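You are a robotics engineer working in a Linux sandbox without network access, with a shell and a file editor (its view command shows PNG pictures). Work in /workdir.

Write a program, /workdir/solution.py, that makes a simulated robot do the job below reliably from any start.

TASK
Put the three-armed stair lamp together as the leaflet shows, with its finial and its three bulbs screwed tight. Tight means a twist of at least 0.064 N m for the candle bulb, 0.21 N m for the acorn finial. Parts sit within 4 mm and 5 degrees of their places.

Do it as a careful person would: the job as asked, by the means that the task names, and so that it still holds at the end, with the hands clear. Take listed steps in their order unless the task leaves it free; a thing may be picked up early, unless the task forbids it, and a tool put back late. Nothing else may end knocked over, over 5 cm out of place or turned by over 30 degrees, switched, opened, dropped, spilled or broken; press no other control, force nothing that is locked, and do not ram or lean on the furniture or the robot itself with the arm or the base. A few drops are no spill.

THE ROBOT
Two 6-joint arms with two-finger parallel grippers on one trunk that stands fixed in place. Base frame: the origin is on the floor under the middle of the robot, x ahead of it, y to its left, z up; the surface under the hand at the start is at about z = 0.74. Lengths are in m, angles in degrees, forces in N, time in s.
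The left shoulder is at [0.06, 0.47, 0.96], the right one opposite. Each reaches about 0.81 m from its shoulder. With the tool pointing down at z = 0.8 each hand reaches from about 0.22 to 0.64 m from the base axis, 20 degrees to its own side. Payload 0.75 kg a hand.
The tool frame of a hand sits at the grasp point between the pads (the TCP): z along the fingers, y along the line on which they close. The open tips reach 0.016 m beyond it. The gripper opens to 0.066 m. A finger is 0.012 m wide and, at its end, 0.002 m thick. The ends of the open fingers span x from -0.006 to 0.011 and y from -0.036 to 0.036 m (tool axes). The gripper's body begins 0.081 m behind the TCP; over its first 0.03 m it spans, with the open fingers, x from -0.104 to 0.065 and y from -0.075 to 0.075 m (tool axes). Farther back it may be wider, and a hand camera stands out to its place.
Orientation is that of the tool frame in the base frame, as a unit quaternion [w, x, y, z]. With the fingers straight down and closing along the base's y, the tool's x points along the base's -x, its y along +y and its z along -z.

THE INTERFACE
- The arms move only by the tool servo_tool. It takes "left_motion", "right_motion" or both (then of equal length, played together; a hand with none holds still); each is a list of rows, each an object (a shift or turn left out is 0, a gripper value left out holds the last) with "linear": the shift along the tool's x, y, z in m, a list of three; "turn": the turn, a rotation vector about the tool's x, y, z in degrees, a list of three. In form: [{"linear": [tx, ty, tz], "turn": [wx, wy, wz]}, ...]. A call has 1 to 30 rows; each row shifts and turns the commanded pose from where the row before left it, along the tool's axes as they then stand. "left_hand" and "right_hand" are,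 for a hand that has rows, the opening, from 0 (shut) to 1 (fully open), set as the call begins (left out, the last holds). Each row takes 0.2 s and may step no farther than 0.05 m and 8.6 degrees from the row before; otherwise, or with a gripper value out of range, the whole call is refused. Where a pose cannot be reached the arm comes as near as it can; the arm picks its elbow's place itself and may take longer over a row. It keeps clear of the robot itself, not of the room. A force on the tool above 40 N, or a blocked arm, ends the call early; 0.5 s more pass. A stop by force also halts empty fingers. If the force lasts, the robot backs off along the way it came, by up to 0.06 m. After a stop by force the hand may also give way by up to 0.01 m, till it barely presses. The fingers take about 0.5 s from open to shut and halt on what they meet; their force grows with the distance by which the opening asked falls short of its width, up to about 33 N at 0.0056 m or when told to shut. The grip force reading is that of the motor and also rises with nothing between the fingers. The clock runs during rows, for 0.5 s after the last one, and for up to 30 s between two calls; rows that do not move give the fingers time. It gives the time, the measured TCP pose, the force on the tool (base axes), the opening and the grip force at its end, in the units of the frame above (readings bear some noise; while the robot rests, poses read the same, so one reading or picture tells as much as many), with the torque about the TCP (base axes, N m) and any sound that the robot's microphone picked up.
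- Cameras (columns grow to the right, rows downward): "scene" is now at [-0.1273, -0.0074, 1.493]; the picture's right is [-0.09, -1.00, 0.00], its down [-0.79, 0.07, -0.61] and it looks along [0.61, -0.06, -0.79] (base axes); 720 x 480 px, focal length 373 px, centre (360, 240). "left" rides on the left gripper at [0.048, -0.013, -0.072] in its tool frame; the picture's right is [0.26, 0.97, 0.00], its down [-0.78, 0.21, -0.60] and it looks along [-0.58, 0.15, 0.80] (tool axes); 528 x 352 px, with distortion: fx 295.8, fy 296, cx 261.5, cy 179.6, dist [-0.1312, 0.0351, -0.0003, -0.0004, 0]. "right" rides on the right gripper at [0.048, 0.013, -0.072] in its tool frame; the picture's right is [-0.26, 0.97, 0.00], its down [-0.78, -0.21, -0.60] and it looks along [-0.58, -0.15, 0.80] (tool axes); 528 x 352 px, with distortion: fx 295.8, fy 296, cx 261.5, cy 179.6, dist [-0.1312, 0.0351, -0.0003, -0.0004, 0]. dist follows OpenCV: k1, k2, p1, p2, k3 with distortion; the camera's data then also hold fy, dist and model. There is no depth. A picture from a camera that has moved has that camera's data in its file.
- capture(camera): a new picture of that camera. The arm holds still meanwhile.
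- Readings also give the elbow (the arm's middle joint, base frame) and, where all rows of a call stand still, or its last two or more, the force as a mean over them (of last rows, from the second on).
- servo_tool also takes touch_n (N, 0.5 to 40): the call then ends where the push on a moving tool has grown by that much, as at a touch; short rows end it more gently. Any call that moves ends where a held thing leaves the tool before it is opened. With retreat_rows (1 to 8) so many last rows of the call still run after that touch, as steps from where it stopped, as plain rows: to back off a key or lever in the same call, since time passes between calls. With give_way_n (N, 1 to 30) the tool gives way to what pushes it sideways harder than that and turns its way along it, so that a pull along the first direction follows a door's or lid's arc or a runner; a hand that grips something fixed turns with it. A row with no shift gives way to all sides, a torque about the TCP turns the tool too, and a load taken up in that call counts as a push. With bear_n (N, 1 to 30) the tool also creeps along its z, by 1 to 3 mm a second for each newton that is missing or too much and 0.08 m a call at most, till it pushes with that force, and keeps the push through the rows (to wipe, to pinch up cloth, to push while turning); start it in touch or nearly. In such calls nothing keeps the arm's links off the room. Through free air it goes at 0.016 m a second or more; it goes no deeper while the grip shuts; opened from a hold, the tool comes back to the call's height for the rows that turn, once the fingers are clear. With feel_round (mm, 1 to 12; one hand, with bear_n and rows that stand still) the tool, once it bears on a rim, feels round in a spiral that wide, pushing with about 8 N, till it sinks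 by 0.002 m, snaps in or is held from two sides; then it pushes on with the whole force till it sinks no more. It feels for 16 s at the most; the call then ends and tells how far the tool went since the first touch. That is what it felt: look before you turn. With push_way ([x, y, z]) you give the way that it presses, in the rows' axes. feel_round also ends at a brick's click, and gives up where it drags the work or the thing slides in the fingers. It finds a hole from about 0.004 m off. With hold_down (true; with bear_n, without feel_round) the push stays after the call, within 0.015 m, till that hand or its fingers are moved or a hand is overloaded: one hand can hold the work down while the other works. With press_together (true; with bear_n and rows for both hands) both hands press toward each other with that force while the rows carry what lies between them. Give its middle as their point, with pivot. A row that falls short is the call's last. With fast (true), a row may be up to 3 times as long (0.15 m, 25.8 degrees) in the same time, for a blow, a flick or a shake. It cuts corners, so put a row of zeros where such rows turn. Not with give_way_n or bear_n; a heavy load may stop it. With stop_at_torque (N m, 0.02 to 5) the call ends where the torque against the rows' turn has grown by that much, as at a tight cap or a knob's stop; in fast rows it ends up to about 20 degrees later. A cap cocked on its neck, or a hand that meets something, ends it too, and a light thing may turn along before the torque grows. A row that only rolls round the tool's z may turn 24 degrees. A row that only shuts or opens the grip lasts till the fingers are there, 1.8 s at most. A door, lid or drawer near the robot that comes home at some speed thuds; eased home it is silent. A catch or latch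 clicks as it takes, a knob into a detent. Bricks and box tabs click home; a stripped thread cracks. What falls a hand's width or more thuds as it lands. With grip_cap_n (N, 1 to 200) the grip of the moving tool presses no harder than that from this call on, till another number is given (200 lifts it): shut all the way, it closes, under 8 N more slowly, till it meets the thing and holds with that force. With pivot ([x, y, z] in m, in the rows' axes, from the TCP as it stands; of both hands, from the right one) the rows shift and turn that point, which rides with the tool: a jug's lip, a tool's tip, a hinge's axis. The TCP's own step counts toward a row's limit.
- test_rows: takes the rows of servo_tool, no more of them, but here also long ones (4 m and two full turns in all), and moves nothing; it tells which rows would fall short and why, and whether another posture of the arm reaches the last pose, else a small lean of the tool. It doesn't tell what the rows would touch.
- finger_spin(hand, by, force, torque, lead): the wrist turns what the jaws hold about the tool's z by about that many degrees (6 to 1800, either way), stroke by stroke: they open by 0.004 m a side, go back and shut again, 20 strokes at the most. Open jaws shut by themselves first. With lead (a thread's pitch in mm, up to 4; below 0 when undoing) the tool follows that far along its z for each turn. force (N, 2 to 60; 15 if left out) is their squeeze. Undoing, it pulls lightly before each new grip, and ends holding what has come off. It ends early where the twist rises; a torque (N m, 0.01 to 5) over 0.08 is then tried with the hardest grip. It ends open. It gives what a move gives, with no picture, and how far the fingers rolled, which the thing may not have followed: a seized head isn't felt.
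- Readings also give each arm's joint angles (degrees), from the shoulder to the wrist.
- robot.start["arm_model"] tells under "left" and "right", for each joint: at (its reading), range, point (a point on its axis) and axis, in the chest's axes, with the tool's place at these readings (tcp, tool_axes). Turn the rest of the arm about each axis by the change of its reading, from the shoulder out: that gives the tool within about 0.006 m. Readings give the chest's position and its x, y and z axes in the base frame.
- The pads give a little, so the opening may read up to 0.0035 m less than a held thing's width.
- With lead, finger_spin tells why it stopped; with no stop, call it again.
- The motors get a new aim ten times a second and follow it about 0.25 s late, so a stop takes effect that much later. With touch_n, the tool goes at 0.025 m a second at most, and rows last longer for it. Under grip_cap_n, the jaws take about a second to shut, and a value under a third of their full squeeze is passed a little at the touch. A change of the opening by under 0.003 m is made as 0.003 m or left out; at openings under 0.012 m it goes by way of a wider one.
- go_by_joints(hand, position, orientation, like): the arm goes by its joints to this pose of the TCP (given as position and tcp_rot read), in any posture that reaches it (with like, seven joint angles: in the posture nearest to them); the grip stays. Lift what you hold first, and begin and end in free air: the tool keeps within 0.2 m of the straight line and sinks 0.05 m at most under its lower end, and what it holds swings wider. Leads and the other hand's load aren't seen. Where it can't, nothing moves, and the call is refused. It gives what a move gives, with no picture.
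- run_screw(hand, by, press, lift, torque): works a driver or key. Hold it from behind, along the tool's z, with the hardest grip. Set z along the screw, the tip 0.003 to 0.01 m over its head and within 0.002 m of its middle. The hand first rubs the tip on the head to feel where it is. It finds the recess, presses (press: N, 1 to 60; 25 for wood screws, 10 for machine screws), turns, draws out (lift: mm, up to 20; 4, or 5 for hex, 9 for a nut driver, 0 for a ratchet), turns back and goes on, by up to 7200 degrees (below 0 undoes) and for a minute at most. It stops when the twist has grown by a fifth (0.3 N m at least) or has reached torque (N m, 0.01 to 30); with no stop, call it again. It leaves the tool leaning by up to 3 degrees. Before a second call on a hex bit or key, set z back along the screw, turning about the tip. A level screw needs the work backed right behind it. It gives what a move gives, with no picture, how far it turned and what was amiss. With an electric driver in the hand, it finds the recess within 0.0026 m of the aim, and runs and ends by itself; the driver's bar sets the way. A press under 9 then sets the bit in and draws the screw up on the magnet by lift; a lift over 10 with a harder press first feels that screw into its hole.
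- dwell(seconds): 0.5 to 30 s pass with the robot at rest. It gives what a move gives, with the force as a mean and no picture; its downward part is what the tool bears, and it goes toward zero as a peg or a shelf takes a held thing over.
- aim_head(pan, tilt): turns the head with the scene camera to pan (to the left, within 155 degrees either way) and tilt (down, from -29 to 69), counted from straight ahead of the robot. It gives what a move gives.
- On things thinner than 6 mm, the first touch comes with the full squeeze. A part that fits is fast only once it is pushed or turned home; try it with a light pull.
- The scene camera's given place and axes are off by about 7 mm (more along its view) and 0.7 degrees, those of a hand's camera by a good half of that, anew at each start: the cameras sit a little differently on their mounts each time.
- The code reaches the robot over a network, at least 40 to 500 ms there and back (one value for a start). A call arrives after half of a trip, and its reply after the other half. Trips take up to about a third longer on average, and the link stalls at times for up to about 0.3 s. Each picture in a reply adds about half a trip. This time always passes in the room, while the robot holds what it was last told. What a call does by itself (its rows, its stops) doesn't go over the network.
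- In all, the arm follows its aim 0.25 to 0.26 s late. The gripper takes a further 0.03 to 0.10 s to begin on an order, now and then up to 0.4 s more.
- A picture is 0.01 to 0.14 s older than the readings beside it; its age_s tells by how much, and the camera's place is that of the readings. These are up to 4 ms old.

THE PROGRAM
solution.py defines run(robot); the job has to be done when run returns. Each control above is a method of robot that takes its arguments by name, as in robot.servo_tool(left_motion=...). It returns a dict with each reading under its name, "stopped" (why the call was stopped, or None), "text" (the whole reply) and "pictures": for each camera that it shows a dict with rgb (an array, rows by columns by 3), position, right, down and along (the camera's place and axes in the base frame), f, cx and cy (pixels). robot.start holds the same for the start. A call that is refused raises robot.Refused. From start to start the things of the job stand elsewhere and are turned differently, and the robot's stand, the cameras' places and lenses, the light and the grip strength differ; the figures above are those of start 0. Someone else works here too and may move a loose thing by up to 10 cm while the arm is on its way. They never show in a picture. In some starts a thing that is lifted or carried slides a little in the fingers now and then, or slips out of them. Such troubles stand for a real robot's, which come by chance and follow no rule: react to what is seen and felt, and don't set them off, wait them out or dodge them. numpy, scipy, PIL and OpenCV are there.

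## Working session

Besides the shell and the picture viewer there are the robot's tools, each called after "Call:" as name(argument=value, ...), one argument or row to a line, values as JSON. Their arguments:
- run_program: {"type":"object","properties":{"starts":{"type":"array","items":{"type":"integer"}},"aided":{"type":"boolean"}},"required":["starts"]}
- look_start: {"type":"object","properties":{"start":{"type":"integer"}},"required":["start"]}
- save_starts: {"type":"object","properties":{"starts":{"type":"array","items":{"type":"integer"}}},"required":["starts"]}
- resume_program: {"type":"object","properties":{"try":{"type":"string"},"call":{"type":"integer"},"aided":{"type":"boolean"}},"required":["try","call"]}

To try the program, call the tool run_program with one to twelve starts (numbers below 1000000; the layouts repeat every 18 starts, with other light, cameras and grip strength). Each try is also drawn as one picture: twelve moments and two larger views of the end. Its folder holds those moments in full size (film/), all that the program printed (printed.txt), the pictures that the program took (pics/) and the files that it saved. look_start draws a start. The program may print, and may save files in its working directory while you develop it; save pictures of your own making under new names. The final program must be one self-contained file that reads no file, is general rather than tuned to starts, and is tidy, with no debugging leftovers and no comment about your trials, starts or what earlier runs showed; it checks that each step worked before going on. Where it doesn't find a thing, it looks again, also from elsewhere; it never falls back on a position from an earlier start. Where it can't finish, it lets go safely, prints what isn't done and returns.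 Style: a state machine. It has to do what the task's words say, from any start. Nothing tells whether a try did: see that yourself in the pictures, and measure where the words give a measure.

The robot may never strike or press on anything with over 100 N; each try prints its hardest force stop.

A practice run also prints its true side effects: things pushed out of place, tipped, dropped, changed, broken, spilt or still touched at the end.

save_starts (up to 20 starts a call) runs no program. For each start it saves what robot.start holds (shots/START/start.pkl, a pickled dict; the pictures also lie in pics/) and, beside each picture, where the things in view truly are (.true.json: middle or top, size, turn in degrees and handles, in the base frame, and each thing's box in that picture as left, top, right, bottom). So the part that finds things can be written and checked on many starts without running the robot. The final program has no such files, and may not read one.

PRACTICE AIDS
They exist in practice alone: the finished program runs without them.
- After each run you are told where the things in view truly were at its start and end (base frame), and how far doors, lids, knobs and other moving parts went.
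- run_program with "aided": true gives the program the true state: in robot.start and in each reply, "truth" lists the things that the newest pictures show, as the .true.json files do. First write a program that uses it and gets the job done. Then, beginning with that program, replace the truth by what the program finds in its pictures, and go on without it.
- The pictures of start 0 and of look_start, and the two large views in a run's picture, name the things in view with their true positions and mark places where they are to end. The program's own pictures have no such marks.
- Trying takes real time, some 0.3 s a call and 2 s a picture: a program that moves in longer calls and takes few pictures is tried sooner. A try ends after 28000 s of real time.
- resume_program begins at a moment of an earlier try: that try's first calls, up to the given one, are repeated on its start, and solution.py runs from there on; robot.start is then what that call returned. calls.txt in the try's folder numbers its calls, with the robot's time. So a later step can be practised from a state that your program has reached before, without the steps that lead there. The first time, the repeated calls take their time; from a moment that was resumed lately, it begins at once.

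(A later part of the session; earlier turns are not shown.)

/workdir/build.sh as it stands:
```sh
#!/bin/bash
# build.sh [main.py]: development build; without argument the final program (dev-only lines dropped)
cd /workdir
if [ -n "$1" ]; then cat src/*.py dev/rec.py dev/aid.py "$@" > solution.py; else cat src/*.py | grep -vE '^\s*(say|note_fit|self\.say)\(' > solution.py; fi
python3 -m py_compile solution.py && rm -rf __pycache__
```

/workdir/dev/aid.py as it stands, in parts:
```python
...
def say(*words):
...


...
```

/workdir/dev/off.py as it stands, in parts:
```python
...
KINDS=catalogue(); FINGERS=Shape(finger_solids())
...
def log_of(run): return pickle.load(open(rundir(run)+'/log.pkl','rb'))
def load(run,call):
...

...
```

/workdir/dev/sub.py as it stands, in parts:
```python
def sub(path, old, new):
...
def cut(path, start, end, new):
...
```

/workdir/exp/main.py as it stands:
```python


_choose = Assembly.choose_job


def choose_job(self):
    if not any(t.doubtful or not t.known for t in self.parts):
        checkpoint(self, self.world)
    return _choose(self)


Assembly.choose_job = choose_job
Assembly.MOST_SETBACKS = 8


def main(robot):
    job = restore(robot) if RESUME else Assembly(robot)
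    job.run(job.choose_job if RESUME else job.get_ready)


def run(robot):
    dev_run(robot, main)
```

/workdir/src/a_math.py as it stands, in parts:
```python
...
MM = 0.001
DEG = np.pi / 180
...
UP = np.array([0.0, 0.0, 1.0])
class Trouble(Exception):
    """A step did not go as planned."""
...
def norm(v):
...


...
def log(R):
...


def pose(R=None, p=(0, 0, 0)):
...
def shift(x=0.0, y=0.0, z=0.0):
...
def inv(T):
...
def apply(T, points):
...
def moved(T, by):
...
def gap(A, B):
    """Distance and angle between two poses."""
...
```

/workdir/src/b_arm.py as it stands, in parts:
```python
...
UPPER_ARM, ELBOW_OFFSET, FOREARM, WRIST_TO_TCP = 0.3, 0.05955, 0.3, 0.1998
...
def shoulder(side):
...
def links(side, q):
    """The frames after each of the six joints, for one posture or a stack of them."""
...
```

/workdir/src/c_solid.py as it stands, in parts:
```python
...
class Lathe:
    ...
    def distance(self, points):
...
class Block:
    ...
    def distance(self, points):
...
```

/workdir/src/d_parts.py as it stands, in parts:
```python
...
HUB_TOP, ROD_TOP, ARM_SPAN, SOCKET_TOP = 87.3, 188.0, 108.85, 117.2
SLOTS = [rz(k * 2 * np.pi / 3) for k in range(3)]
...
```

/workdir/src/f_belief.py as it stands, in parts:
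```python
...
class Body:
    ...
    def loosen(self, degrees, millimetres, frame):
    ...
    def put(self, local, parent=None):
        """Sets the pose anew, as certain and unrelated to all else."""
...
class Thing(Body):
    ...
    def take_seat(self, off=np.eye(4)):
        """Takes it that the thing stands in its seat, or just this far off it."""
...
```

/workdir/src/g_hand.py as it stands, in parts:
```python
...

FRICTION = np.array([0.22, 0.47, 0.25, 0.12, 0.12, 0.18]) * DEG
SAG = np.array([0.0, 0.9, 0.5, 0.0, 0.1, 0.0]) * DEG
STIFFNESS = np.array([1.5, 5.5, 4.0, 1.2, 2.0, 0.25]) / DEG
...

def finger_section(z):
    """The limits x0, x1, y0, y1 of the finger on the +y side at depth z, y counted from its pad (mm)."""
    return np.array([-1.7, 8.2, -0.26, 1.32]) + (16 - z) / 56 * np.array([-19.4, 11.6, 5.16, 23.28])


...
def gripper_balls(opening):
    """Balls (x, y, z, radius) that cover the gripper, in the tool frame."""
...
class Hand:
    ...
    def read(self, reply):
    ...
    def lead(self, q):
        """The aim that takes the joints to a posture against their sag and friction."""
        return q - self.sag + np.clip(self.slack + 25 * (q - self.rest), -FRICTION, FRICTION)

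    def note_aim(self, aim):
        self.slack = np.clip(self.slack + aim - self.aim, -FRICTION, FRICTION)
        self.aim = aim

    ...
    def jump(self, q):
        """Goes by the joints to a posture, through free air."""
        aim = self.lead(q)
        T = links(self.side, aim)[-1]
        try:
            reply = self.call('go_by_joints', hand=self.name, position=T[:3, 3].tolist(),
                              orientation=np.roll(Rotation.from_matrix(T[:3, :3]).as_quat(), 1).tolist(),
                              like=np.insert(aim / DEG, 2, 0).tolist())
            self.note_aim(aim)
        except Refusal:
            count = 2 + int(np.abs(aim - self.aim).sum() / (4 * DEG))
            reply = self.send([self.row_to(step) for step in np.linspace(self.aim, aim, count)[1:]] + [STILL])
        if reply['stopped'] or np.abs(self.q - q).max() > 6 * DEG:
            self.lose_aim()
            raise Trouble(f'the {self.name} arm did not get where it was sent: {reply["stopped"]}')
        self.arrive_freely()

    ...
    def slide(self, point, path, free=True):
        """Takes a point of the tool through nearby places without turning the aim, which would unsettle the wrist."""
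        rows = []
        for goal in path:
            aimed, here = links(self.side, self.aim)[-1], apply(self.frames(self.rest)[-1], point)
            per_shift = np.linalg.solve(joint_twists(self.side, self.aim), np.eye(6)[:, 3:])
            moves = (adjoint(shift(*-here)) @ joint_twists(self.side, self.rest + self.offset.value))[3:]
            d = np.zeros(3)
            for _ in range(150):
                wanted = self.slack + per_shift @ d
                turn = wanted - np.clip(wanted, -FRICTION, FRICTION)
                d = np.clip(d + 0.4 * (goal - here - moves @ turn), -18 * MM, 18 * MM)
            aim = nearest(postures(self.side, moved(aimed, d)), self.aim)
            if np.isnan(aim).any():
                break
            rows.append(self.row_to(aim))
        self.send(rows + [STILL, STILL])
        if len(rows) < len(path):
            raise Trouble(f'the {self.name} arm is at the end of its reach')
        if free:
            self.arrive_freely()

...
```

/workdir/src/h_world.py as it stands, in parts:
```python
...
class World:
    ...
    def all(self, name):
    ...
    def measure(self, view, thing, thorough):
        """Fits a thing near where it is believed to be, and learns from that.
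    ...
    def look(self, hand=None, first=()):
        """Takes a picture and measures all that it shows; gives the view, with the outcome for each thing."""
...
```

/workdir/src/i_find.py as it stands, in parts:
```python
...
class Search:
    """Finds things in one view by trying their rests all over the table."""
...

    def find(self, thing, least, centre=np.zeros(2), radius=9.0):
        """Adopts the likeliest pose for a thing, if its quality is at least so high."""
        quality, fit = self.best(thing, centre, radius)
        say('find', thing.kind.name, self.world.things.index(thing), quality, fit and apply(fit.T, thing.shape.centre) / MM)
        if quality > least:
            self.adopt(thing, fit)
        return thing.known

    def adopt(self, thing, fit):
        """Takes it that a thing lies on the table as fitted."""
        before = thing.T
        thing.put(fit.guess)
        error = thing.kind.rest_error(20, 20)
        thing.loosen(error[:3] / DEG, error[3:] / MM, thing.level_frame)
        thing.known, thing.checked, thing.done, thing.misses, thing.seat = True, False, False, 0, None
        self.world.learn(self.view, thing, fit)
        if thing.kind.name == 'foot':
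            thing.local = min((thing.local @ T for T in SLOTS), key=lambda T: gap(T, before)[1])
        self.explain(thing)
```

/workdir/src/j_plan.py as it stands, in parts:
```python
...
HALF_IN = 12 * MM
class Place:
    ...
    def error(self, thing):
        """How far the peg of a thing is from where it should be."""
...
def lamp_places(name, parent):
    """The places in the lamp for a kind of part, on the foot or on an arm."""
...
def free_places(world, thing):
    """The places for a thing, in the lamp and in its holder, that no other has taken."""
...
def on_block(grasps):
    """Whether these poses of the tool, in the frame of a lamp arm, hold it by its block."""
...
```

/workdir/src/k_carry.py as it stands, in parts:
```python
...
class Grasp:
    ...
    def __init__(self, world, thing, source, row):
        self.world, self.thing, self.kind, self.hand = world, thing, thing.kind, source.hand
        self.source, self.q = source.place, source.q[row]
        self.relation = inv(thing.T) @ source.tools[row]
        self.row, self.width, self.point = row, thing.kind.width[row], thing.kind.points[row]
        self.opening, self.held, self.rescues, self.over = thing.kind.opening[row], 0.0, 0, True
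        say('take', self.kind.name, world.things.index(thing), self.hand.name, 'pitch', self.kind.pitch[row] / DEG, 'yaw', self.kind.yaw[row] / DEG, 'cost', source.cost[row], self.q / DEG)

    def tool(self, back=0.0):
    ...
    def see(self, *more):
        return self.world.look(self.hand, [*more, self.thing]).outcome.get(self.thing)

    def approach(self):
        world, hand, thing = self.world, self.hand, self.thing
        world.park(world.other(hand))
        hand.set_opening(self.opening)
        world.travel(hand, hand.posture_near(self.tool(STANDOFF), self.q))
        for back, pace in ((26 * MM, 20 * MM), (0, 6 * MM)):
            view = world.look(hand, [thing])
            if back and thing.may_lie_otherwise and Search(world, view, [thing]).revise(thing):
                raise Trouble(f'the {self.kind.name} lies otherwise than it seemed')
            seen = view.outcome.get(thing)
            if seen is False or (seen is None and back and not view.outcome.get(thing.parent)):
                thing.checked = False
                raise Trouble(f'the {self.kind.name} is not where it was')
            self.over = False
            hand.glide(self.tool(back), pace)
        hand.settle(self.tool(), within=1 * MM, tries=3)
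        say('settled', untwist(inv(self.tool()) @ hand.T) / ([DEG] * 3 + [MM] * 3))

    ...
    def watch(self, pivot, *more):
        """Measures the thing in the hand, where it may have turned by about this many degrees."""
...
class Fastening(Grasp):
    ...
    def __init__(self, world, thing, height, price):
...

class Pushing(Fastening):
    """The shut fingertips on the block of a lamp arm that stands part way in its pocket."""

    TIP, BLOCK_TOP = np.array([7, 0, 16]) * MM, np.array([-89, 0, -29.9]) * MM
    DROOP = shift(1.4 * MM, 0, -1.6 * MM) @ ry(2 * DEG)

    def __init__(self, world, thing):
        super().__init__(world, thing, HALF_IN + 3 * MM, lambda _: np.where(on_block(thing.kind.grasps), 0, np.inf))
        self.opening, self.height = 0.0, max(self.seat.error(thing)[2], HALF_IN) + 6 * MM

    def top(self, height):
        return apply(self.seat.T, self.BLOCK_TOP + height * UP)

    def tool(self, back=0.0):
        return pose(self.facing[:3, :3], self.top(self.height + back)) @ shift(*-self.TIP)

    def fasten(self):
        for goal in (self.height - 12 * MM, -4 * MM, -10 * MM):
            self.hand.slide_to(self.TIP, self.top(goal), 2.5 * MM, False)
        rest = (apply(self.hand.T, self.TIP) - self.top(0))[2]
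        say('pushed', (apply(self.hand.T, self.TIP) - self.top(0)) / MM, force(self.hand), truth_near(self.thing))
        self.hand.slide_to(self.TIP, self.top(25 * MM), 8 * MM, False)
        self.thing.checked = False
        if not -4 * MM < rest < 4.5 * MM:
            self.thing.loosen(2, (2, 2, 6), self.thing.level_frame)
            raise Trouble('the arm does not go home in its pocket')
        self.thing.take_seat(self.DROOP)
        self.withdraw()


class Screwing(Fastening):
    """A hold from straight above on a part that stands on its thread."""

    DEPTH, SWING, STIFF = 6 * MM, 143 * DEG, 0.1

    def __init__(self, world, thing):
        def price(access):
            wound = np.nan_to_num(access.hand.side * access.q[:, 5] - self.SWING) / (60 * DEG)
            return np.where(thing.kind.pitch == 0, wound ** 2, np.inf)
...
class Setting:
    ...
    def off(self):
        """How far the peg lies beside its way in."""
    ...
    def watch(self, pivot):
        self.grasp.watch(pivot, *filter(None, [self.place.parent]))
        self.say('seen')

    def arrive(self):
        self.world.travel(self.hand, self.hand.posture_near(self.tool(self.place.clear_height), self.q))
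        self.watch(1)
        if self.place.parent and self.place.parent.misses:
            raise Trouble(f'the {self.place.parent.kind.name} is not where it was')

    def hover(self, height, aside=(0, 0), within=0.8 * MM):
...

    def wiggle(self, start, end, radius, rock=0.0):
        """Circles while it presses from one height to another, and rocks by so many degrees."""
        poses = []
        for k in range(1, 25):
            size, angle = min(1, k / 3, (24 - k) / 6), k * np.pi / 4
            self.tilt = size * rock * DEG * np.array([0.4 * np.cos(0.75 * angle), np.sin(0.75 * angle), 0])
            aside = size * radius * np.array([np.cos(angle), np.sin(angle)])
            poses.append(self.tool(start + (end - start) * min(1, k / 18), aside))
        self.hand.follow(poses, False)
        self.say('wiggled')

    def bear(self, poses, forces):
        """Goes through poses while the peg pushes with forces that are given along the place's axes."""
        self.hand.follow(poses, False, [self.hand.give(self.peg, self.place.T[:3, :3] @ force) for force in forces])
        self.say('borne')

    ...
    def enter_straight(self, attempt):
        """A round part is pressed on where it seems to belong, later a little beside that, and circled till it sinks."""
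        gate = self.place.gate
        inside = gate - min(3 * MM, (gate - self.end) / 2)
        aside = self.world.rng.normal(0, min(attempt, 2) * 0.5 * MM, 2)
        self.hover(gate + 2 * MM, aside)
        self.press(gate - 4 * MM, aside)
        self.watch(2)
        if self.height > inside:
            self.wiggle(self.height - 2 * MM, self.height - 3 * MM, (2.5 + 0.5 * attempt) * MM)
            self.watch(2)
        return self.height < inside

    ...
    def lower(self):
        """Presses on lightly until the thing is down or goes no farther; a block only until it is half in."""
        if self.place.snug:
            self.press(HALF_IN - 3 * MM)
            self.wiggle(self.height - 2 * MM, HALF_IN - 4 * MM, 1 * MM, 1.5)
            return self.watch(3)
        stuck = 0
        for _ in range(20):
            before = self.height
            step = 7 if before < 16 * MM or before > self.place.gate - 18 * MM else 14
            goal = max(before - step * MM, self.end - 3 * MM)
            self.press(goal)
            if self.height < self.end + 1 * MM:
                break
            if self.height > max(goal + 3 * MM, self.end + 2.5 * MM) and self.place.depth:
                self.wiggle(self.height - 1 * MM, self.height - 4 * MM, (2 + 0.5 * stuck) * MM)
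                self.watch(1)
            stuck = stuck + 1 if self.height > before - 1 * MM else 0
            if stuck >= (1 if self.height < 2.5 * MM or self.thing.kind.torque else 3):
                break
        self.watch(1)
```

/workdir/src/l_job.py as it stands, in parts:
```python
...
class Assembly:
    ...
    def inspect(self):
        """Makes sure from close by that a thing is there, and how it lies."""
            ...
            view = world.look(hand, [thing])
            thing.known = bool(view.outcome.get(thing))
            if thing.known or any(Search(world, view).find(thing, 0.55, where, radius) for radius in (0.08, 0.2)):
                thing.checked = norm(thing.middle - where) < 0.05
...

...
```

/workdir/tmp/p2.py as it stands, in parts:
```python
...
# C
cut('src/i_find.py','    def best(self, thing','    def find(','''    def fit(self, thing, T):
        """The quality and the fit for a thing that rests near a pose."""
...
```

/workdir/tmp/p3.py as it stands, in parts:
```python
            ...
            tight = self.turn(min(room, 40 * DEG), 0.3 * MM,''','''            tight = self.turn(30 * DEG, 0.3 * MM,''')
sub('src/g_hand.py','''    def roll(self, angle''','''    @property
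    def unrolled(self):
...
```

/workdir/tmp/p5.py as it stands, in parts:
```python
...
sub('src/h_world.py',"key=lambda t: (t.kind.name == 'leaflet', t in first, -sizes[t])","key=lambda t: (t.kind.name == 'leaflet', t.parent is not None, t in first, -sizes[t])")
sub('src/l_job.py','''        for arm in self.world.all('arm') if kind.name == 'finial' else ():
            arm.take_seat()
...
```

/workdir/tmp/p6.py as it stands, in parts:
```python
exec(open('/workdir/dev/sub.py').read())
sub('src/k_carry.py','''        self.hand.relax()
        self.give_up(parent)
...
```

View /workdir/tmp/a.png

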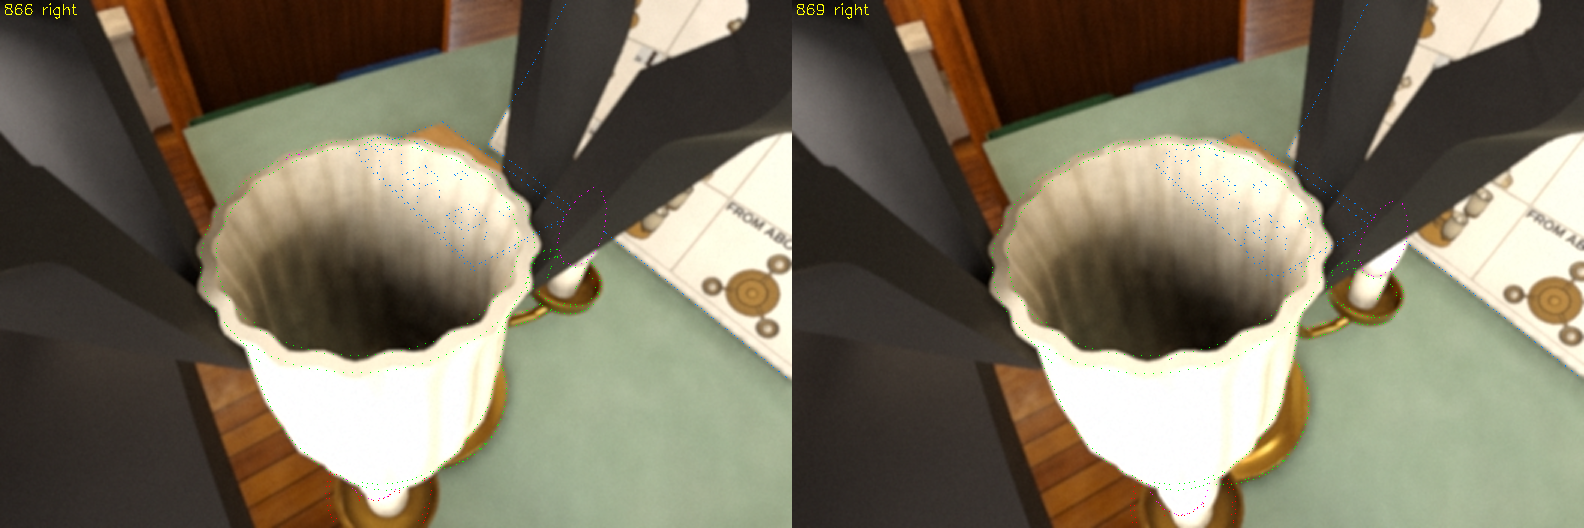

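```bash
cd /workdir && cat > tmp/pc.py <<'E'
exec(open('/workdir/dev/off.py').read())
k=KINDS['arm']; foot=KINDS['foot'].shape; seat=lamp_places('arm',None)[0].local
balls=gripper_balls(0.0)
for row in np.flatnonzero(on_block(k.grasps))[:8]:
    R=(seat@k.grasps[row])[:3,:3]; out=[]
    tip=np.array([7 if k.pitch[row]>0 else -1,0,16])*MM
    for bx in (-89,-86):
      o=[]
      for h in (0,10,20,35,45,60):
        T=pose(R,apply(seat,np.array([bx,0,-29.9+h])*MM))@shift(*-tip)
        c=apply(T,balls[:,:3]); d=np.hypot(c[:,0],c[:,1]); dz=np.maximum(c[:,2]-ROD_TOP*MM,0)
        rod=(np.hypot(np.maximum(d-3.8*MM,0),dz)-balls[:,3]).min()
        A=moved(seat,min(h,12)*MM*UP); far=balls[:,2]<8*MM
        arm=(k.shape.distance(apply(inv(A),c[far]))-balls[far,3]).min()
        o.append('%4.1f/%4.1f'%(rod/MM,arm/MM))
      out.append(' '.join(o))
    print('%4.0f'%(k.pitch[row]/DEG),*out,sep=' | ')
E
python3 tmp/pc.py
```

```text
   5 | -1.3/ 9.9  0.5/ 9.9  0.5/17.9  1.2/30.2  1.5/31.1  1.7/40.1 |  0.8/ 9.9  2.2/ 9.9  2.2/17.9  2.8/30.2  2.9/31.1  3.8/40.1
  10 |  3.8/ 9.6  3.8/ 9.6  3.8/17.6  3.8/30.1  3.8/31.1  3.9/39.9 |  5.8/ 9.6  5.8/ 9.6  5.8/17.6  5.8/30.1  5.8/31.1  6.3/39.9
  15 |  6.3/ 9.3  6.3/ 9.3  6.3/17.3  6.3/29.7  6.3/31.1  6.3/39.6 |  9.0/ 9.3  9.0/ 9.3  9.0/17.3  9.0/29.9  9.0/31.1  9.0/39.6
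  20 |  7.7/ 8.8  7.7/ 8.8  7.7/16.8  7.7/29.4  7.7/31.1  7.7/39.3 | 10.7/ 8.8 10.7/ 8.8 10.7/16.8 10.7/29.7 10.7/31.1 10.7/39.3
  25 |  8.0/ 8.2  8.0/ 8.2  8.0/16.2  8.0/29.4  8.0/31.1  8.0/38.9 | 11.0/ 8.3 11.0/ 8.3 11.0/16.3 11.0/29.9 11.0/31.2 11.0/38.9
 -25 |  1.3/ 7.7  7.7/ 7.7  7.7/15.7  7.7/29.8  7.7/31.1  7.7/38.5 |  3.0/ 7.9 10.3/ 7.9 10.7/15.8 10.7/29.9 10.7/31.2 10.7/38.6
 -30 |  7.9/ 6.9  8.1/ 6.9  8.1/14.9  8.1/29.4  8.1/31.1  8.1/38.0 | 10.2/ 7.5 11.1/ 7.5 11.1/15.2 11.1/29.7 11.1/31.1 11.1/38.1
 -35 |  8.5/ 6.2  8.5/ 6.2  8.5/14.1  8.5/29.1  8.5/30.6  8.5/37.5 | 11.5/ 7.0 11.5/ 7.0 11.5/14.6 11.5/29.4 11.5/31.1 11.5/37.7
```

```bash
cd /workdir && python3 dev/lg.py 024_start76 420 474 -f | grep -i "finial" | cut -c1-150; cat > tmp/c.py <<'E'
exec(open('/workdir/dev/off.py').read())
L=log_of('024_start76')
for n in L['notes']:
    if n[0]=='look' and 440<n[1]<482:
        for x in n[4]:
            if x[1]=='finial': print(n[1],n[2],(x[2][:3,3]/MM).round(1),x[2][:3,2].round(2),x[2][:3,1].round(2))
E
python3 tmp/c.py | tail -8
```

```text
436   fit finial#15 s0.74 n33 [ 0.  -0.  -0.1 -0.3 -0.2 -0.3] sig [7.6 1.  2.6 0.6 0.3 0.7]
468   fit finial#15 s0.75 n33 [ 0.  -0.1 -0.1 -0.3 -0.2 -0.3] sig [7.6 1.  2.6 0.5 0.3 0.7]
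468 take finial 15 right pitch -67.5 yaw 180.0 cost 1.02 [  31.12   58.37   51.89    3.55   72.6  -152.17]
473   fit finial#15 s0.77 n113 [-0.2 15.3  5.6  1.3 -0.4  2.1] sig [7.6 1.  2.6 0.6 0.5 0.7]
473 revise finial 0.93 0.93 1.0
450 right [ 515.1 -170.9  747.6] [ 0.95 -0.02  0.32] [ 0.02  1.   -0.  ]
454 right [ 515.1 -170.9  747.6] [ 0.95 -0.02  0.32] [ 0.02  1.   -0.  ]
456 right [ 515.1 -170.9  747.6] [ 0.95 -0.02  0.32] [ 0.02  1.   -0.  ]
462 right [ 515.1 -170.9  747.6] [ 0.95 -0.02  0.32] [ 0.02  1.   -0.  ]
467 right [ 515.1 -170.9  747.6] [ 0.95 -0.02  0.32] [ 0.02  1.   -0.  ]
468 scene [ 515.1 -170.9  747.5] [ 0.95 -0.02  0.32] [ 0.02  1.   -0.  ]
473 right [ 514.8 -173.3  754.8] [1.   0.08 0.03] [-0.08  1.    0.  ]
480 right [ 514.2 -173.4  754. ] [1.   0.08 0.03] [-0.08  1.    0.  ]
```

```bash
cd /workdir && ls runs/024_start74 | head; grep -il "side effect" runs/024_start74/*.txt; grep -i "thud\|sound" runs/024_start74/calls.txt | head -5; python3 - <<'E'
import pickle,re,collections
for s in range(72,81):
    L=pickle.load(open(f'/workdir/runs/024_start{s}/log.pkl','rb'))
    out=[]
    for i,(n,kw,r) in enumerate(L['calls']):
        if not isinstance(r,str):
            m=re.findall(r'.*(?:sound|heard|thud|click|crack).*',r.get('text',''))
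            if m: out.append((i+1,m[0][:70]))
    print(s,out)
    print('   ',[(n[1],)+tuple(n[2].split()[1:5]) for n in L['notes'] if n[0]=='say' and n[2].startswith('stroke') and 'True' in n[2]])
E
```

```text
calls.txt
ckpt_122.pkl
ckpt_158.pkl
ckpt_189.pkl
ckpt_227.pkl
ckpt_245.pkl
ckpt_281.pkl
ckpt_296.pkl
ckpt_324.pkl
ckpt_392.pkl
72 []
    [(578, '6.25', 'True', 'True', '-0.31'), (662, '3.04', 'True', 'True', '-0.19'), (740, '3.01', 'True', 'True', '-0.15'), (845, '3.0', 'True', 'True', '-0.15')]
73 []
    [(495, '6.26', 'True', 'True', '-0.16'), (574, '3.03', 'True', 'True', '-0.16'), (669, '3.02', 'True', 'True', '-0.14'), (778, '3.02', 'True', 'True', '-0.16')]
74 []
    []
75 []
    [(599, '6.18', 'True', 'True', '-0.24'), (684, '3.02', 'True', 'True', '-0.16'), (786, '3.02', 'True', 'True', '-0.15'), (897, '3.04', 'True', 'True', '-0.13')]
76 []
    [(632, '6.22', 'True', 'True', '-0.14'), (715, '3.06', 'True', 'True', '-0.19'), (792, '3.05', 'True', 'True', '-0.1'), (873, '3.02', 'True', 'True', '-0.14')]
77 []
    [(845, '6.17', 'True', 'True', '-0.12'), (918, '3.02', 'True', 'True', '-0.14'), (1011, '3.81', 'True', 'True', '-0.14'), (1126, '3.0', 'True', 'True', '-0.16')]
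78 []
    [(579, '6.37', 'True', 'True', '-0.08'), (658, '3.01', 'True', 'True', '-0.2'), (739, '3.02', 'True', 'True', '-0.17'), (848, '3.01', 'True', 'True', '-0.03')]
79 []
    []
80 []
    [(548, '6.2', 'True', 'True', '-0.3'), (630, '3.0', 'True', 'True', '-0.15'), (737, '3.01', 'True', 'True', '-0.15'), (873, '3.01', 'True', 'True', '-0.14')]
```

```bash
cd /workdir && cat > tmp/p.py <<'E'
exec(open('/workdir/dev/sub.py').read())
g='src/g_hand.py'
sub(g,"FRICTION = np.array([0.22, 0.47, 0.25, 0.12, 0.12, 0.18]) * DEG\n","")
sub(g,'''def finger_section(z):''','''def friction(q):
    """How far each joint trails its aim before it moves; for the shoulder, that grows with the arm's reach."""
    reach = UPPER_ARM * np.sin(q[1]) + ELBOW_OFFSET * np.cos(q[1]) + FOREARM * np.sin(q[1] + q[2])
    return np.array([0.25, 1.5 * max(reach, 0.25), 0.43, 0.12, 0.1, 0.25]) * DEG


def finger_section(z):''')
sub(g,"np.clip(self.slack + 25 * (q - self.rest), -FRICTION, FRICTION)","np.clip(self.slack + 40 * (q - self.rest), -friction(q), friction(q))")
sub(g,"np.clip(self.slack + aim - self.aim, -FRICTION, FRICTION)","np.clip(self.slack + aim - self.aim, -friction(aim), friction(aim))")
sub(g,'''        """Goes by the joints to a posture, through free air."""
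''','''        """Goes by the joints to a posture, through free air. The arm's sag grows along with its friction."""
        self.sag = self.sag + 2.3 * (friction(q) - friction(self.q))
''')
sub(g,'''            d = np.zeros(3)
            for _ in range(150):''','''            d, most = np.zeros(3), friction(self.aim)
            for _ in range(200):''')
sub(g,"wanted - np.clip(wanted, -FRICTION, FRICTION)","wanted - np.clip(wanted, -most, most)")
sub(g,"-18 * MM, 18 * MM)","-26 * MM, 26 * MM)")
k='src/k_carry.py'
sub(k,'''    TIP, BLOCK_TOP = np.array([7, 0, 16]) * MM, np.array([-89, 0, -29.9]) * MM
''','''    BLOCK_TOP = np.array([-88.5, 0, -29.9]) * MM
''')
sub(k,'''        super().__init__(world, thing, HALF_IN + 3 * MM, lambda _: np.where(on_block(thing.kind.grasps), 0, np.inf))
        self.opening, self.height = 0.0, max(self.seat.error(thing)[2], HALF_IN) + 6 * MM
''','''        pitch = thing.kind.pitch
        near_rod = np.maximum(np.where(pitch > 0, 20, 30) - np.abs(pitch) / DEG, 0) / 5
        super().__init__(world, thing, HALF_IN + 3 * MM,
                         lambda _: np.where(on_block(thing.kind.grasps), near_rod ** 2, np.inf))
        self.opening, self.height = 0.0, max(self.seat.error(thing)[2], HALF_IN) + 6 * MM
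        self.tip = np.array([7 if pitch[self.row] > 0 else -0.5, 0, 16]) * MM
''')
s=open(k).read(); a=s.index('class Pushing'); b=s.index('class Screwing')
s=s[:a]+s[a:b].replace('self.TIP','self.tip')+s[b:]; open(k,'w').write(s)
sub(k,"if not -4 * MM < rest < 4.5 * MM:","if abs(rest) > (4.5 + 0.5 * self.thing.troubles) * MM:")
sub(k,'''        self.grasp.watch(pivot, *filter(None, [self.place.parent]))
        self.say('seen')
''','''        self.grasp.watch(pivot, *filter(None, [self.place.parent]))
        self.say('seen')
''')
sub(k,'''        if self.place.parent and self.place.parent.misses:
            raise Trouble(f'the {self.place.parent.kind.name} is not where it was')
''','''        parent = self.place.parent
        if parent and parent.misses and not (parent.in_lamp and self.grasp.outcome.get(parent.parent)):
            parent.checked = False
            raise Trouble(f'the {parent.kind.name} is not where it was')
''')
sub(k,'''        return self.world.look(self.hand, [*more, self.thing]).outcome.get(self.thing)
''','''        self.outcome = self.world.look(self.hand, [*more, self.thing]).outcome
        return self.outcome.get(self.thing)
''')
sub(k,'''self.opening, self.held, self.rescues, self.over = thing.kind.opening[row], 0.0, 0, True''','''self.opening, self.held, self.rescues, self.over, self.outcome = thing.kind.opening[row], 0.0, 0, True, {}''')
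cut(k,'    def wiggle(self','    def bear(self','''    def rub(self, radius, push, sink=1.5 * MM, rock=0.0):
        """Takes the peg to and fro through its way in, in ever new directions, while it pushes and rocks."""
        height, poses, forces = self.height, [], []
        for k in range(1, 30):
            way, phase = np.array([np.cos(k * np.pi / 28), np.sin(k * np.pi / 28)]), min(k, 28) * np.pi / 4
            self.tilt = rock * np.sin(phase / 2) * np.array([0.4, 1, 0])
            poses.append(self.tool(height - sink * min(k / 20, 1), radius * np.sin(phase) * way))
            forces.append((*0.35 * push * np.cos(phase - np.pi / 8) * (k < 29) * way, -push))
        self.bear(poses, forces)

''')
sub(k,'''            self.wiggle(self.height - 2 * MM, self.height - 3 * MM, (2.5 + 0.5 * attempt) * MM)
''','''            self.rub((2.5 + 0.5 * attempt) * MM, 2.0)
''')
sub(k,"and circled till it sinks","and rubbed till it sinks")
sub(k,'''            self.wiggle(self.height - 2 * MM, HALF_IN - 4 * MM, 1 * MM, 1.5)
''','''            self.rub(1 * MM, 2.0, max(self.height - HALF_IN + 2 * MM, 0), 1.5 * DEG)
''')
sub(k,'''                self.wiggle(self.height - 1 * MM, self.height - 4 * MM, (2 + 0.5 * stuck) * MM)
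''','''                self.rub((1.5 + 0.5 * stuck) * MM, 2.0 + 0.5 * stuck, rock=min(stuck, 1.5) * DEG)
''')
sub(k,"(1 if self.height < 2.5 * MM or self.thing.kind.torque else 3)","(1 if self.height < 2.5 * MM or self.thing.kind.torque else 4)")
l='src/l_job.py'
sub(l,'''            thing.known = bool(view.outcome.get(thing))
''','''            thing.known = bool(view.outcome.get(thing)) or Search(world, view, [thing]).has_sunk(thing)
''')
i='src/i_find.py'
sub(i,'''    def find(self, thing, least''','''    def has_sunk(self, thing):
        """Adopts the place in the lamp over which a part stood, if it is seen there; tells whether it did."""
        for place in free_places(self.world, thing):
            if place.in_lamp and norm(place.error(thing)[:2]) < 25 * MM:
                thing.seat = place
                thing.take_seat(shift(z=thing.kind.thread / 2))
                thing.loosen(0, thing.kind.thread / MM / 2 * UP, thing.T)
                return bool(self.world.measure(self.view, thing, True))
        return False

    def find(self, thing, least''')
E
python3 tmp/p.py; cat dev/sub.py; cat dev/aid.py | head -40; cat dev/resume.sh; ls runs/024_start77/*.pkl runs/024_start75/*.pkl | tr '\n' ' ' | sed 's/runs.024_start//g'
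```

```text
def sub(path, old, new):
    s=open('/workdir/'+path).read(); assert s.count(old)==1, (path, old, s.count(old)); open('/workdir/'+path,'w').write(s.replace(old,new))
def cut(path, start, end, new):
    s=open('/workdir/'+path).read(); assert s.count(start)==1, (path, start, s.count(start)); i=s.index(start); j=s.index(end,i+1) if end else len(s)
    open('/workdir/'+path,'w').write(s[:i]+new+s[j:])


# ---- development aids
NAMES = {'lamp foot': 'foot', 'lamp arm': 'arm', 'fluted shade': 'shade', 'hub cover': 'cover', 'turned column': 'column',
         'candle bulb': 'bulb', 'acorn finial': 'finial', 'bulb holder': 'bulb holder', 'arm holder': 'arm holder',
         'leaflet': 'leaflet'}
NOTES = []


def say(*words):
    NOTES.append(('say', len(REC.calls), ' '.join(str(np.round(w, 2)) if isinstance(w, (float, np.ndarray)) else str(w) for w in words)))


def note_fit(self, view, thing, fit):
    if fit is not None:
        J = thing.against(view.camera)
        c = adjoint(inv(thing.level_frame) @ thing.T)
        NOTES.append(('fit', len(REC.calls), self.things.index(thing), thing.kind.name, fit.support, fit.edges, c @ fit.step,
                      np.sqrt(np.diag(c @ J @ self.belief.P @ J.T @ c.T)), inv(view.T) @ fit.T))


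_look = World.look


def _look_noted(self, hand=None, first=()):
    view = _look(self, hand, first)
    NOTES.append(('look', len(REC.calls), hand.name if hand else 'scene', view.T.copy(),
                  [(i, t.kind.name, t.T.copy(), view.outcome.get(t, '-')) for i, t in enumerate(self.things) if t.known],
                  [(h.T.copy(), h.opening, h.offset.value.copy()) for h in self.hands]))
    return view


World.look = _look_noted


def dev_run(robot, main):
    global REC
    import traceback
    np.set_printoptions(precision=2, suppress=True, linewidth=200)
    REC = Recorder(robot)
#!/bin/bash
# resume.sh RUN CALL : append that checkpoint to the dev solution.py
python3 - "$1" "$2" <<'P'
import sys,glob,base64,zlib
d=glob.glob(f'/workdir/runs/*{sys.argv[1]}')[-1]
b=base64.b64encode(zlib.compress(open(f'{d}/ckpt_{sys.argv[2]}.pkl','rb').read())).decode()
open('/workdir/solution.py','a').write(f'\nRESUMED_AT, RESUME = {sys.argv[2]}, "{b}"\n')
P
75/ckpt_1030.pkl 75/ckpt_1092.pkl 75/ckpt_1101.pkl 75/ckpt_112.pkl 75/ckpt_152.pkl 75/ckpt_170.pkl 75/ckpt_207.pkl 75/ckpt_225.pkl 75/ckpt_328.pkl 75/ckpt_350.pkl 75/ckpt_405.pkl 75/ckpt_445.pkl 75/ckpt_481.pkl 75/ckpt_518.pkl 75/ckpt_55.pkl 75/ckpt_602.pkl 75/ckpt_640.pkl 75/ckpt_687.pkl 75/ckpt_741.pkl 75/ckpt_789.pkl 75/ckpt_821.pkl 75/ckpt_854.pkl 75/ckpt_86.pkl 75/ckpt_900.pkl 75/ckpt_962.pkl 75/log.pkl 77/ckpt_1014.pkl 77/ckpt_1045.pkl 77/ckpt_1081.pkl 77/ckpt_1129.pkl 77/ckpt_1173.pkl 77/ckpt_120.pkl 77/ckpt_1228.pkl 77/ckpt_1257.pkl 77/ckpt_1298.pkl 77/ckpt_1307.pkl 77/ckpt_145.pkl 77/ckpt_178.pkl 77/ckpt_216.pkl 77/ckpt_234.pkl 77/ckpt_267.pkl 77/ckpt_282.pkl 77/ckpt_315.pkl 77/ckpt_344.pkl 77/ckpt_502.pkl 77/ckpt_54.pkl 77/ckpt_610.pkl 77/ckpt_628.pkl 77/ckpt_675.pkl 77/ckpt_737.pkl 77/ckpt_768.pkl 77/ckpt_848.pkl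 77/ckpt_86.pkl 77/ckpt_880.pkl 77/ckpt_921.pkl 77/ckpt_954.pkl 77/log.pkl 
```

```bash
cd /workdir && cat > tmp/mv.py <<'E'
import pickle,glob,numpy as np,sys
for d in sorted(glob.glob('/workdir/runs/0[12]*_start*')):
    try: L=pickle.load(open(d+'/log.pkl','rb'))
    except Exception: continue
    if len(L['calls'])<100: continue
    seen={}; out=[]; last={}
    for i,(n,kw,r) in enumerate(L['calls']):
        if isinstance(r,str): continue
        tips=[np.array(r[h+'_position']) for h in('left','right') if h+'_position' in r]
        for k in seen:
            for e in seen[k]:
                if any(np.linalg.norm(t-e[0])<0.09 and t[2]<e[0][2]+.06 for t in tips): e[1]=True
        if n!='capture': continue
        for t in r.get('truth',[]):
            c=np.array(t['centre']); es=seen.setdefault(t['name'],[])
            if any(np.linalg.norm(c-e[0])<0.012 for e in es): continue
            count=3 if t['name'] in('lamp arm','fluted shade','candle bulb') else 1
            if len(es)>=count:
                e=min(es,key=lambda e:np.linalg.norm(c-e[0]))
                if abs(c[2]-e[0][2])<.004 and not any(x[1] for x in es if np.linalg.norm(c-x[0])<.25) : out.append((i+1,t['name'],e[0].tolist(),c.tolist()))
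            es.append([c,len(es)>=count])
    print(d[-11:],len(L['calls']),out[:3])
E
python3 tmp/mv.py | cut -c1-250
```

```text
/010_start1 152 []
/011_start1 241 [(107, 'fluted shade', [0.646, -0.287, 0.78], [0.664, -0.355, 0.78]), (107, 'acorn finial', [0.544, 0.053, 0.754], [0.431, 0.041, 0.754]), (107, 'leaflet', [0.704, 0.03, 0.873], [0.632, -0.106, 0.873])]
011_start19 251 [(99, 'fluted shade', [0.646, -0.287, 0.78], [0.664, -0.362, 0.78]), (99, 'acorn finial', [0.544, 0.053, 0.754], [0.419, 0.009, 0.754]), (99, 'leaflet', [0.704, 0.03, 0.873], [0.629, -0.112, 0.873])]
013_start30 128 []
014_start26 139 [(25, 'leaflet', [0.654, 0.13, 0.873], [0.861, 0.13, 0.873])]
014_start30 113 []
014_start33 131 []
016_start36 251 []
016_start38 381 [(97, 'leaflet', [0.686, 0.158, 0.873], [0.911, 0.13, 0.873])]
016_start39 491 [(175, 'leaflet', [0.686, 0.054, 0.873], [0.911, 0.03, 0.873])]
016_start41 760 []
017_start36 397 []
017_start38 448 [(95, 'leaflet', [0.686, 0.158, 0.873], [0.911, 0.13, 0.873])]
017_start39 389 []
017_start41 428 [(43, 'fluted shade', [0.335, -0.338, 0.78], [0.394, -0.35, 0.78]), (154, 'leaflet', [0.701, 0.109, 0.873], [0.911, 0.08, 0.873])]
018_start42 2042 [(162, 'hub cover', [0.364, 0.252, 0.791], [0.31, 0.499, 0.794]), (756, 'leaflet', [0.693, 0.131, 0.873], [0.911, 0.03, 0.873])]
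018_start43 115 []
018_start45 312 [(86, 'leaflet', [0.704, 0.03, 0.873], [0.911, 0.03, 0.873]), (133, 'lamp foot', [0.498, 0.066, 0.834], [0.429, 0.101, 0.834])]
018_start46 129 []
018_start47 734 []
018_start54 989 [(827, 'leaflet', [0.704, 0.03, 0.873], [0.911, 0.03, 0.873])]
020_start54 117 [(87, 'lamp foot', [0.335, 0.073, 0.834], [0.321, 0.085, 0.834]), (87, 'lamp arm', [0.319, 0.001, 0.825], [0.301, 0.014, 0.825]), (87, 'hub cover', [0.335, 0.073, 0.842], [0.321, 0.084, 0.842])]
021_start39 665 [(509, 'leaflet', [0.686, 0.054, 0.873], [0.911, 0.03, 0.873])]
021_start42 989 []
021_start45 970 []
021_start47 880 []
022_start59 835 [(256, 'leaflet', [0.701, 0.109, 0.873], [0.911, 0.08, 0.873])]
022_start60 569 []
022_start62 1462 [(92, 'lamp foot', [0.435, 0.135, 0.834], [0.419, 0.067, 0.834]), (253, 'leaflet', [0.654, 0.13, 0.873], [0.861, 0.13, 0.873])]
022_start65 165 []
022_start68 834 []
022_start69 517 []
023_start68 103 []
024_start72 983 []
024_start73 918 [(69, 'hub cover', [0.331, 0.212, 0.792], [0.636, 0.475, 0.793]), (103, 'leaflet', [0.704, 0.03, 0.873], [0.911, 0.03, 0.873])]
024_start74 533 [(299, 'leaflet', [0.686, 0.158, 0.873], [0.911, 0.13, 0.873])]
024_start75 1104 []
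024_start76 1162 [(52, 'fluted shade', [0.604, -0.134, 0.78], [0.551, -0.11, 0.78])]
024_start77 1309 [(1179, 'leaflet', [0.701, 0.109, 0.873], [0.911, 0.08, 0.873])]
024_start78 1245 []
024_start79 416 []
024_start80 1138 [(70, 'candle bulb', [0.27, 0.053, 0.789], [0.318, 0.406, 0.791]), (91, 'leaflet', [0.654, 0.13, 0.873], [0.861, 0.13, 0.873])]
```

```bash
cd /workdir && cat > tmp/p.py <<'E'
exec(open('/workdir/dev/sub.py').read())
k='src/k_carry.py'
sub(k,'''        if parent and parent.misses and not (parent.in_lamp and self.grasp.outcome.get(parent.parent)):
            parent.checked = False
''','''        lamp_seen = any(seen and (thing.in_lamp or thing.kind.name == 'foot') for thing, seen in self.grasp.outcome.items())
        if parent and parent.misses and not (self.place.in_lamp and lamp_seen):
            parent.checked = False
''')
l='src/l_job.py'
sub(l,'''            view = world.look(hand, [thing])
            thing.known = bool(''','''            view = world.look(hand, [thing])
            if thing.in_lamp and not view.outcome.get(thing) and self.foot.misses >= 2:
                self.thing = self.foot
                return self.inspect
            thing.known = bool(''')
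i='src/i_find.py'
sub(i,'''        """Takes it that a thing lies on the table as fitted."""
        before = thing.T
''','''        """Takes it that a thing lies as fitted; a foot keeps its turn as far as the fit leaves that open."""
        before = thing.T
''')
sub(i,'''            thing.local = min((thing.local @ T for T in SLOTS), key=lambda T: gap(T, before)[1])
''','''            thing.local = min((thing.local @ T for T in SLOTS), key=lambda T: gap(T, before)[1])
            if any(cover.in_lamp for cover in self.world.all('cover')):
                thing.put(pose(before[:3, :3], thing.T[:3, 3]))
                thing.loosen(4 * UP, 3 - 2 * UP, thing.T)
''')
E
python3 tmp/p.py; sed -n 40,80p dev/aid.py; ./build.sh exp/main.py && dev/resume.sh 024_start77 344
```

```text
    REC = Recorder(robot)
    try:
        main(REC)
    except Exception:
        say(traceback.format_exc())
        print(traceback.format_exc().splitlines()[-1][:200])
    finally:
        REC.save(notes=NOTES)


def _fake_module():
    import sys, types
    m = types.ModuleType(__name__); m.__dict__.update(globals()); sys.modules[__name__] = m


def checkpoint(obj, w):
    import pickle, io
    _fake_module()
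    names = {id(w.robot): ('robot', ''), id(w.open_fingers): ('fingers', '')}
    for k, kind in w.kinds.items():
        names[id(kind)], names[id(kind.shape)] = ('kind', k), ('shape', k)
    class P(pickle.Pickler):
        def persistent_id(self, o): return names.get(id(o))
    with open(f'ckpt_{len(REC.calls) + RESUMED_AT}.pkl', 'wb') as f:
        P(f).dump(obj)


RESUMED_AT, RESUME = 0, None


def restore(robot):
    import pickle, io, base64, zlib
    _fake_module()
    kinds, fingers = catalogue(), Shape(finger_solids())
    class U(pickle.Unpickler):
        def persistent_load(self, k):
            return robot if k[0] == 'robot' else fingers if k[0] == 'fingers' else kinds[k[1]] if k[0] == 'kind' else kinds[k[1]].shape
        def find_class(self, module, name):
            return globals()[name] if name in globals() and not module.startswith(('numpy', 'builtins')) else super().find_class(module, name)
    return U(io.BytesIO(zlib.decompress(base64.b64decode(RESUME)))).load()
```

```bash
cd /workdir && python3 - <<'E'
exec(open('/workdir/dev/sub.py').read())
sub('src/i_find.py',"if place.in_lamp and norm(place.error(thing)[:2]) < 25 * MM:","if place.in_lamp and norm(place.error(thing)[:2]) < 25 * MM and place.error(thing)[2] > -15 * MM:")
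E
./build.sh exp/main.py && python3 - <<'E'
import sys; sys.argv=['x']
exec(open('/workdir/dev/off.py').read())
q=np.array([50,50,55,0,90,0])*DEG
print(friction(q)/DEG, norm((links(1,q)[4][:3,3]-shoulder(1))[:2]))
E
```

```text
[0.25 0.84 0.43 0.12 0.1  0.25] 0.5578690829792473
```

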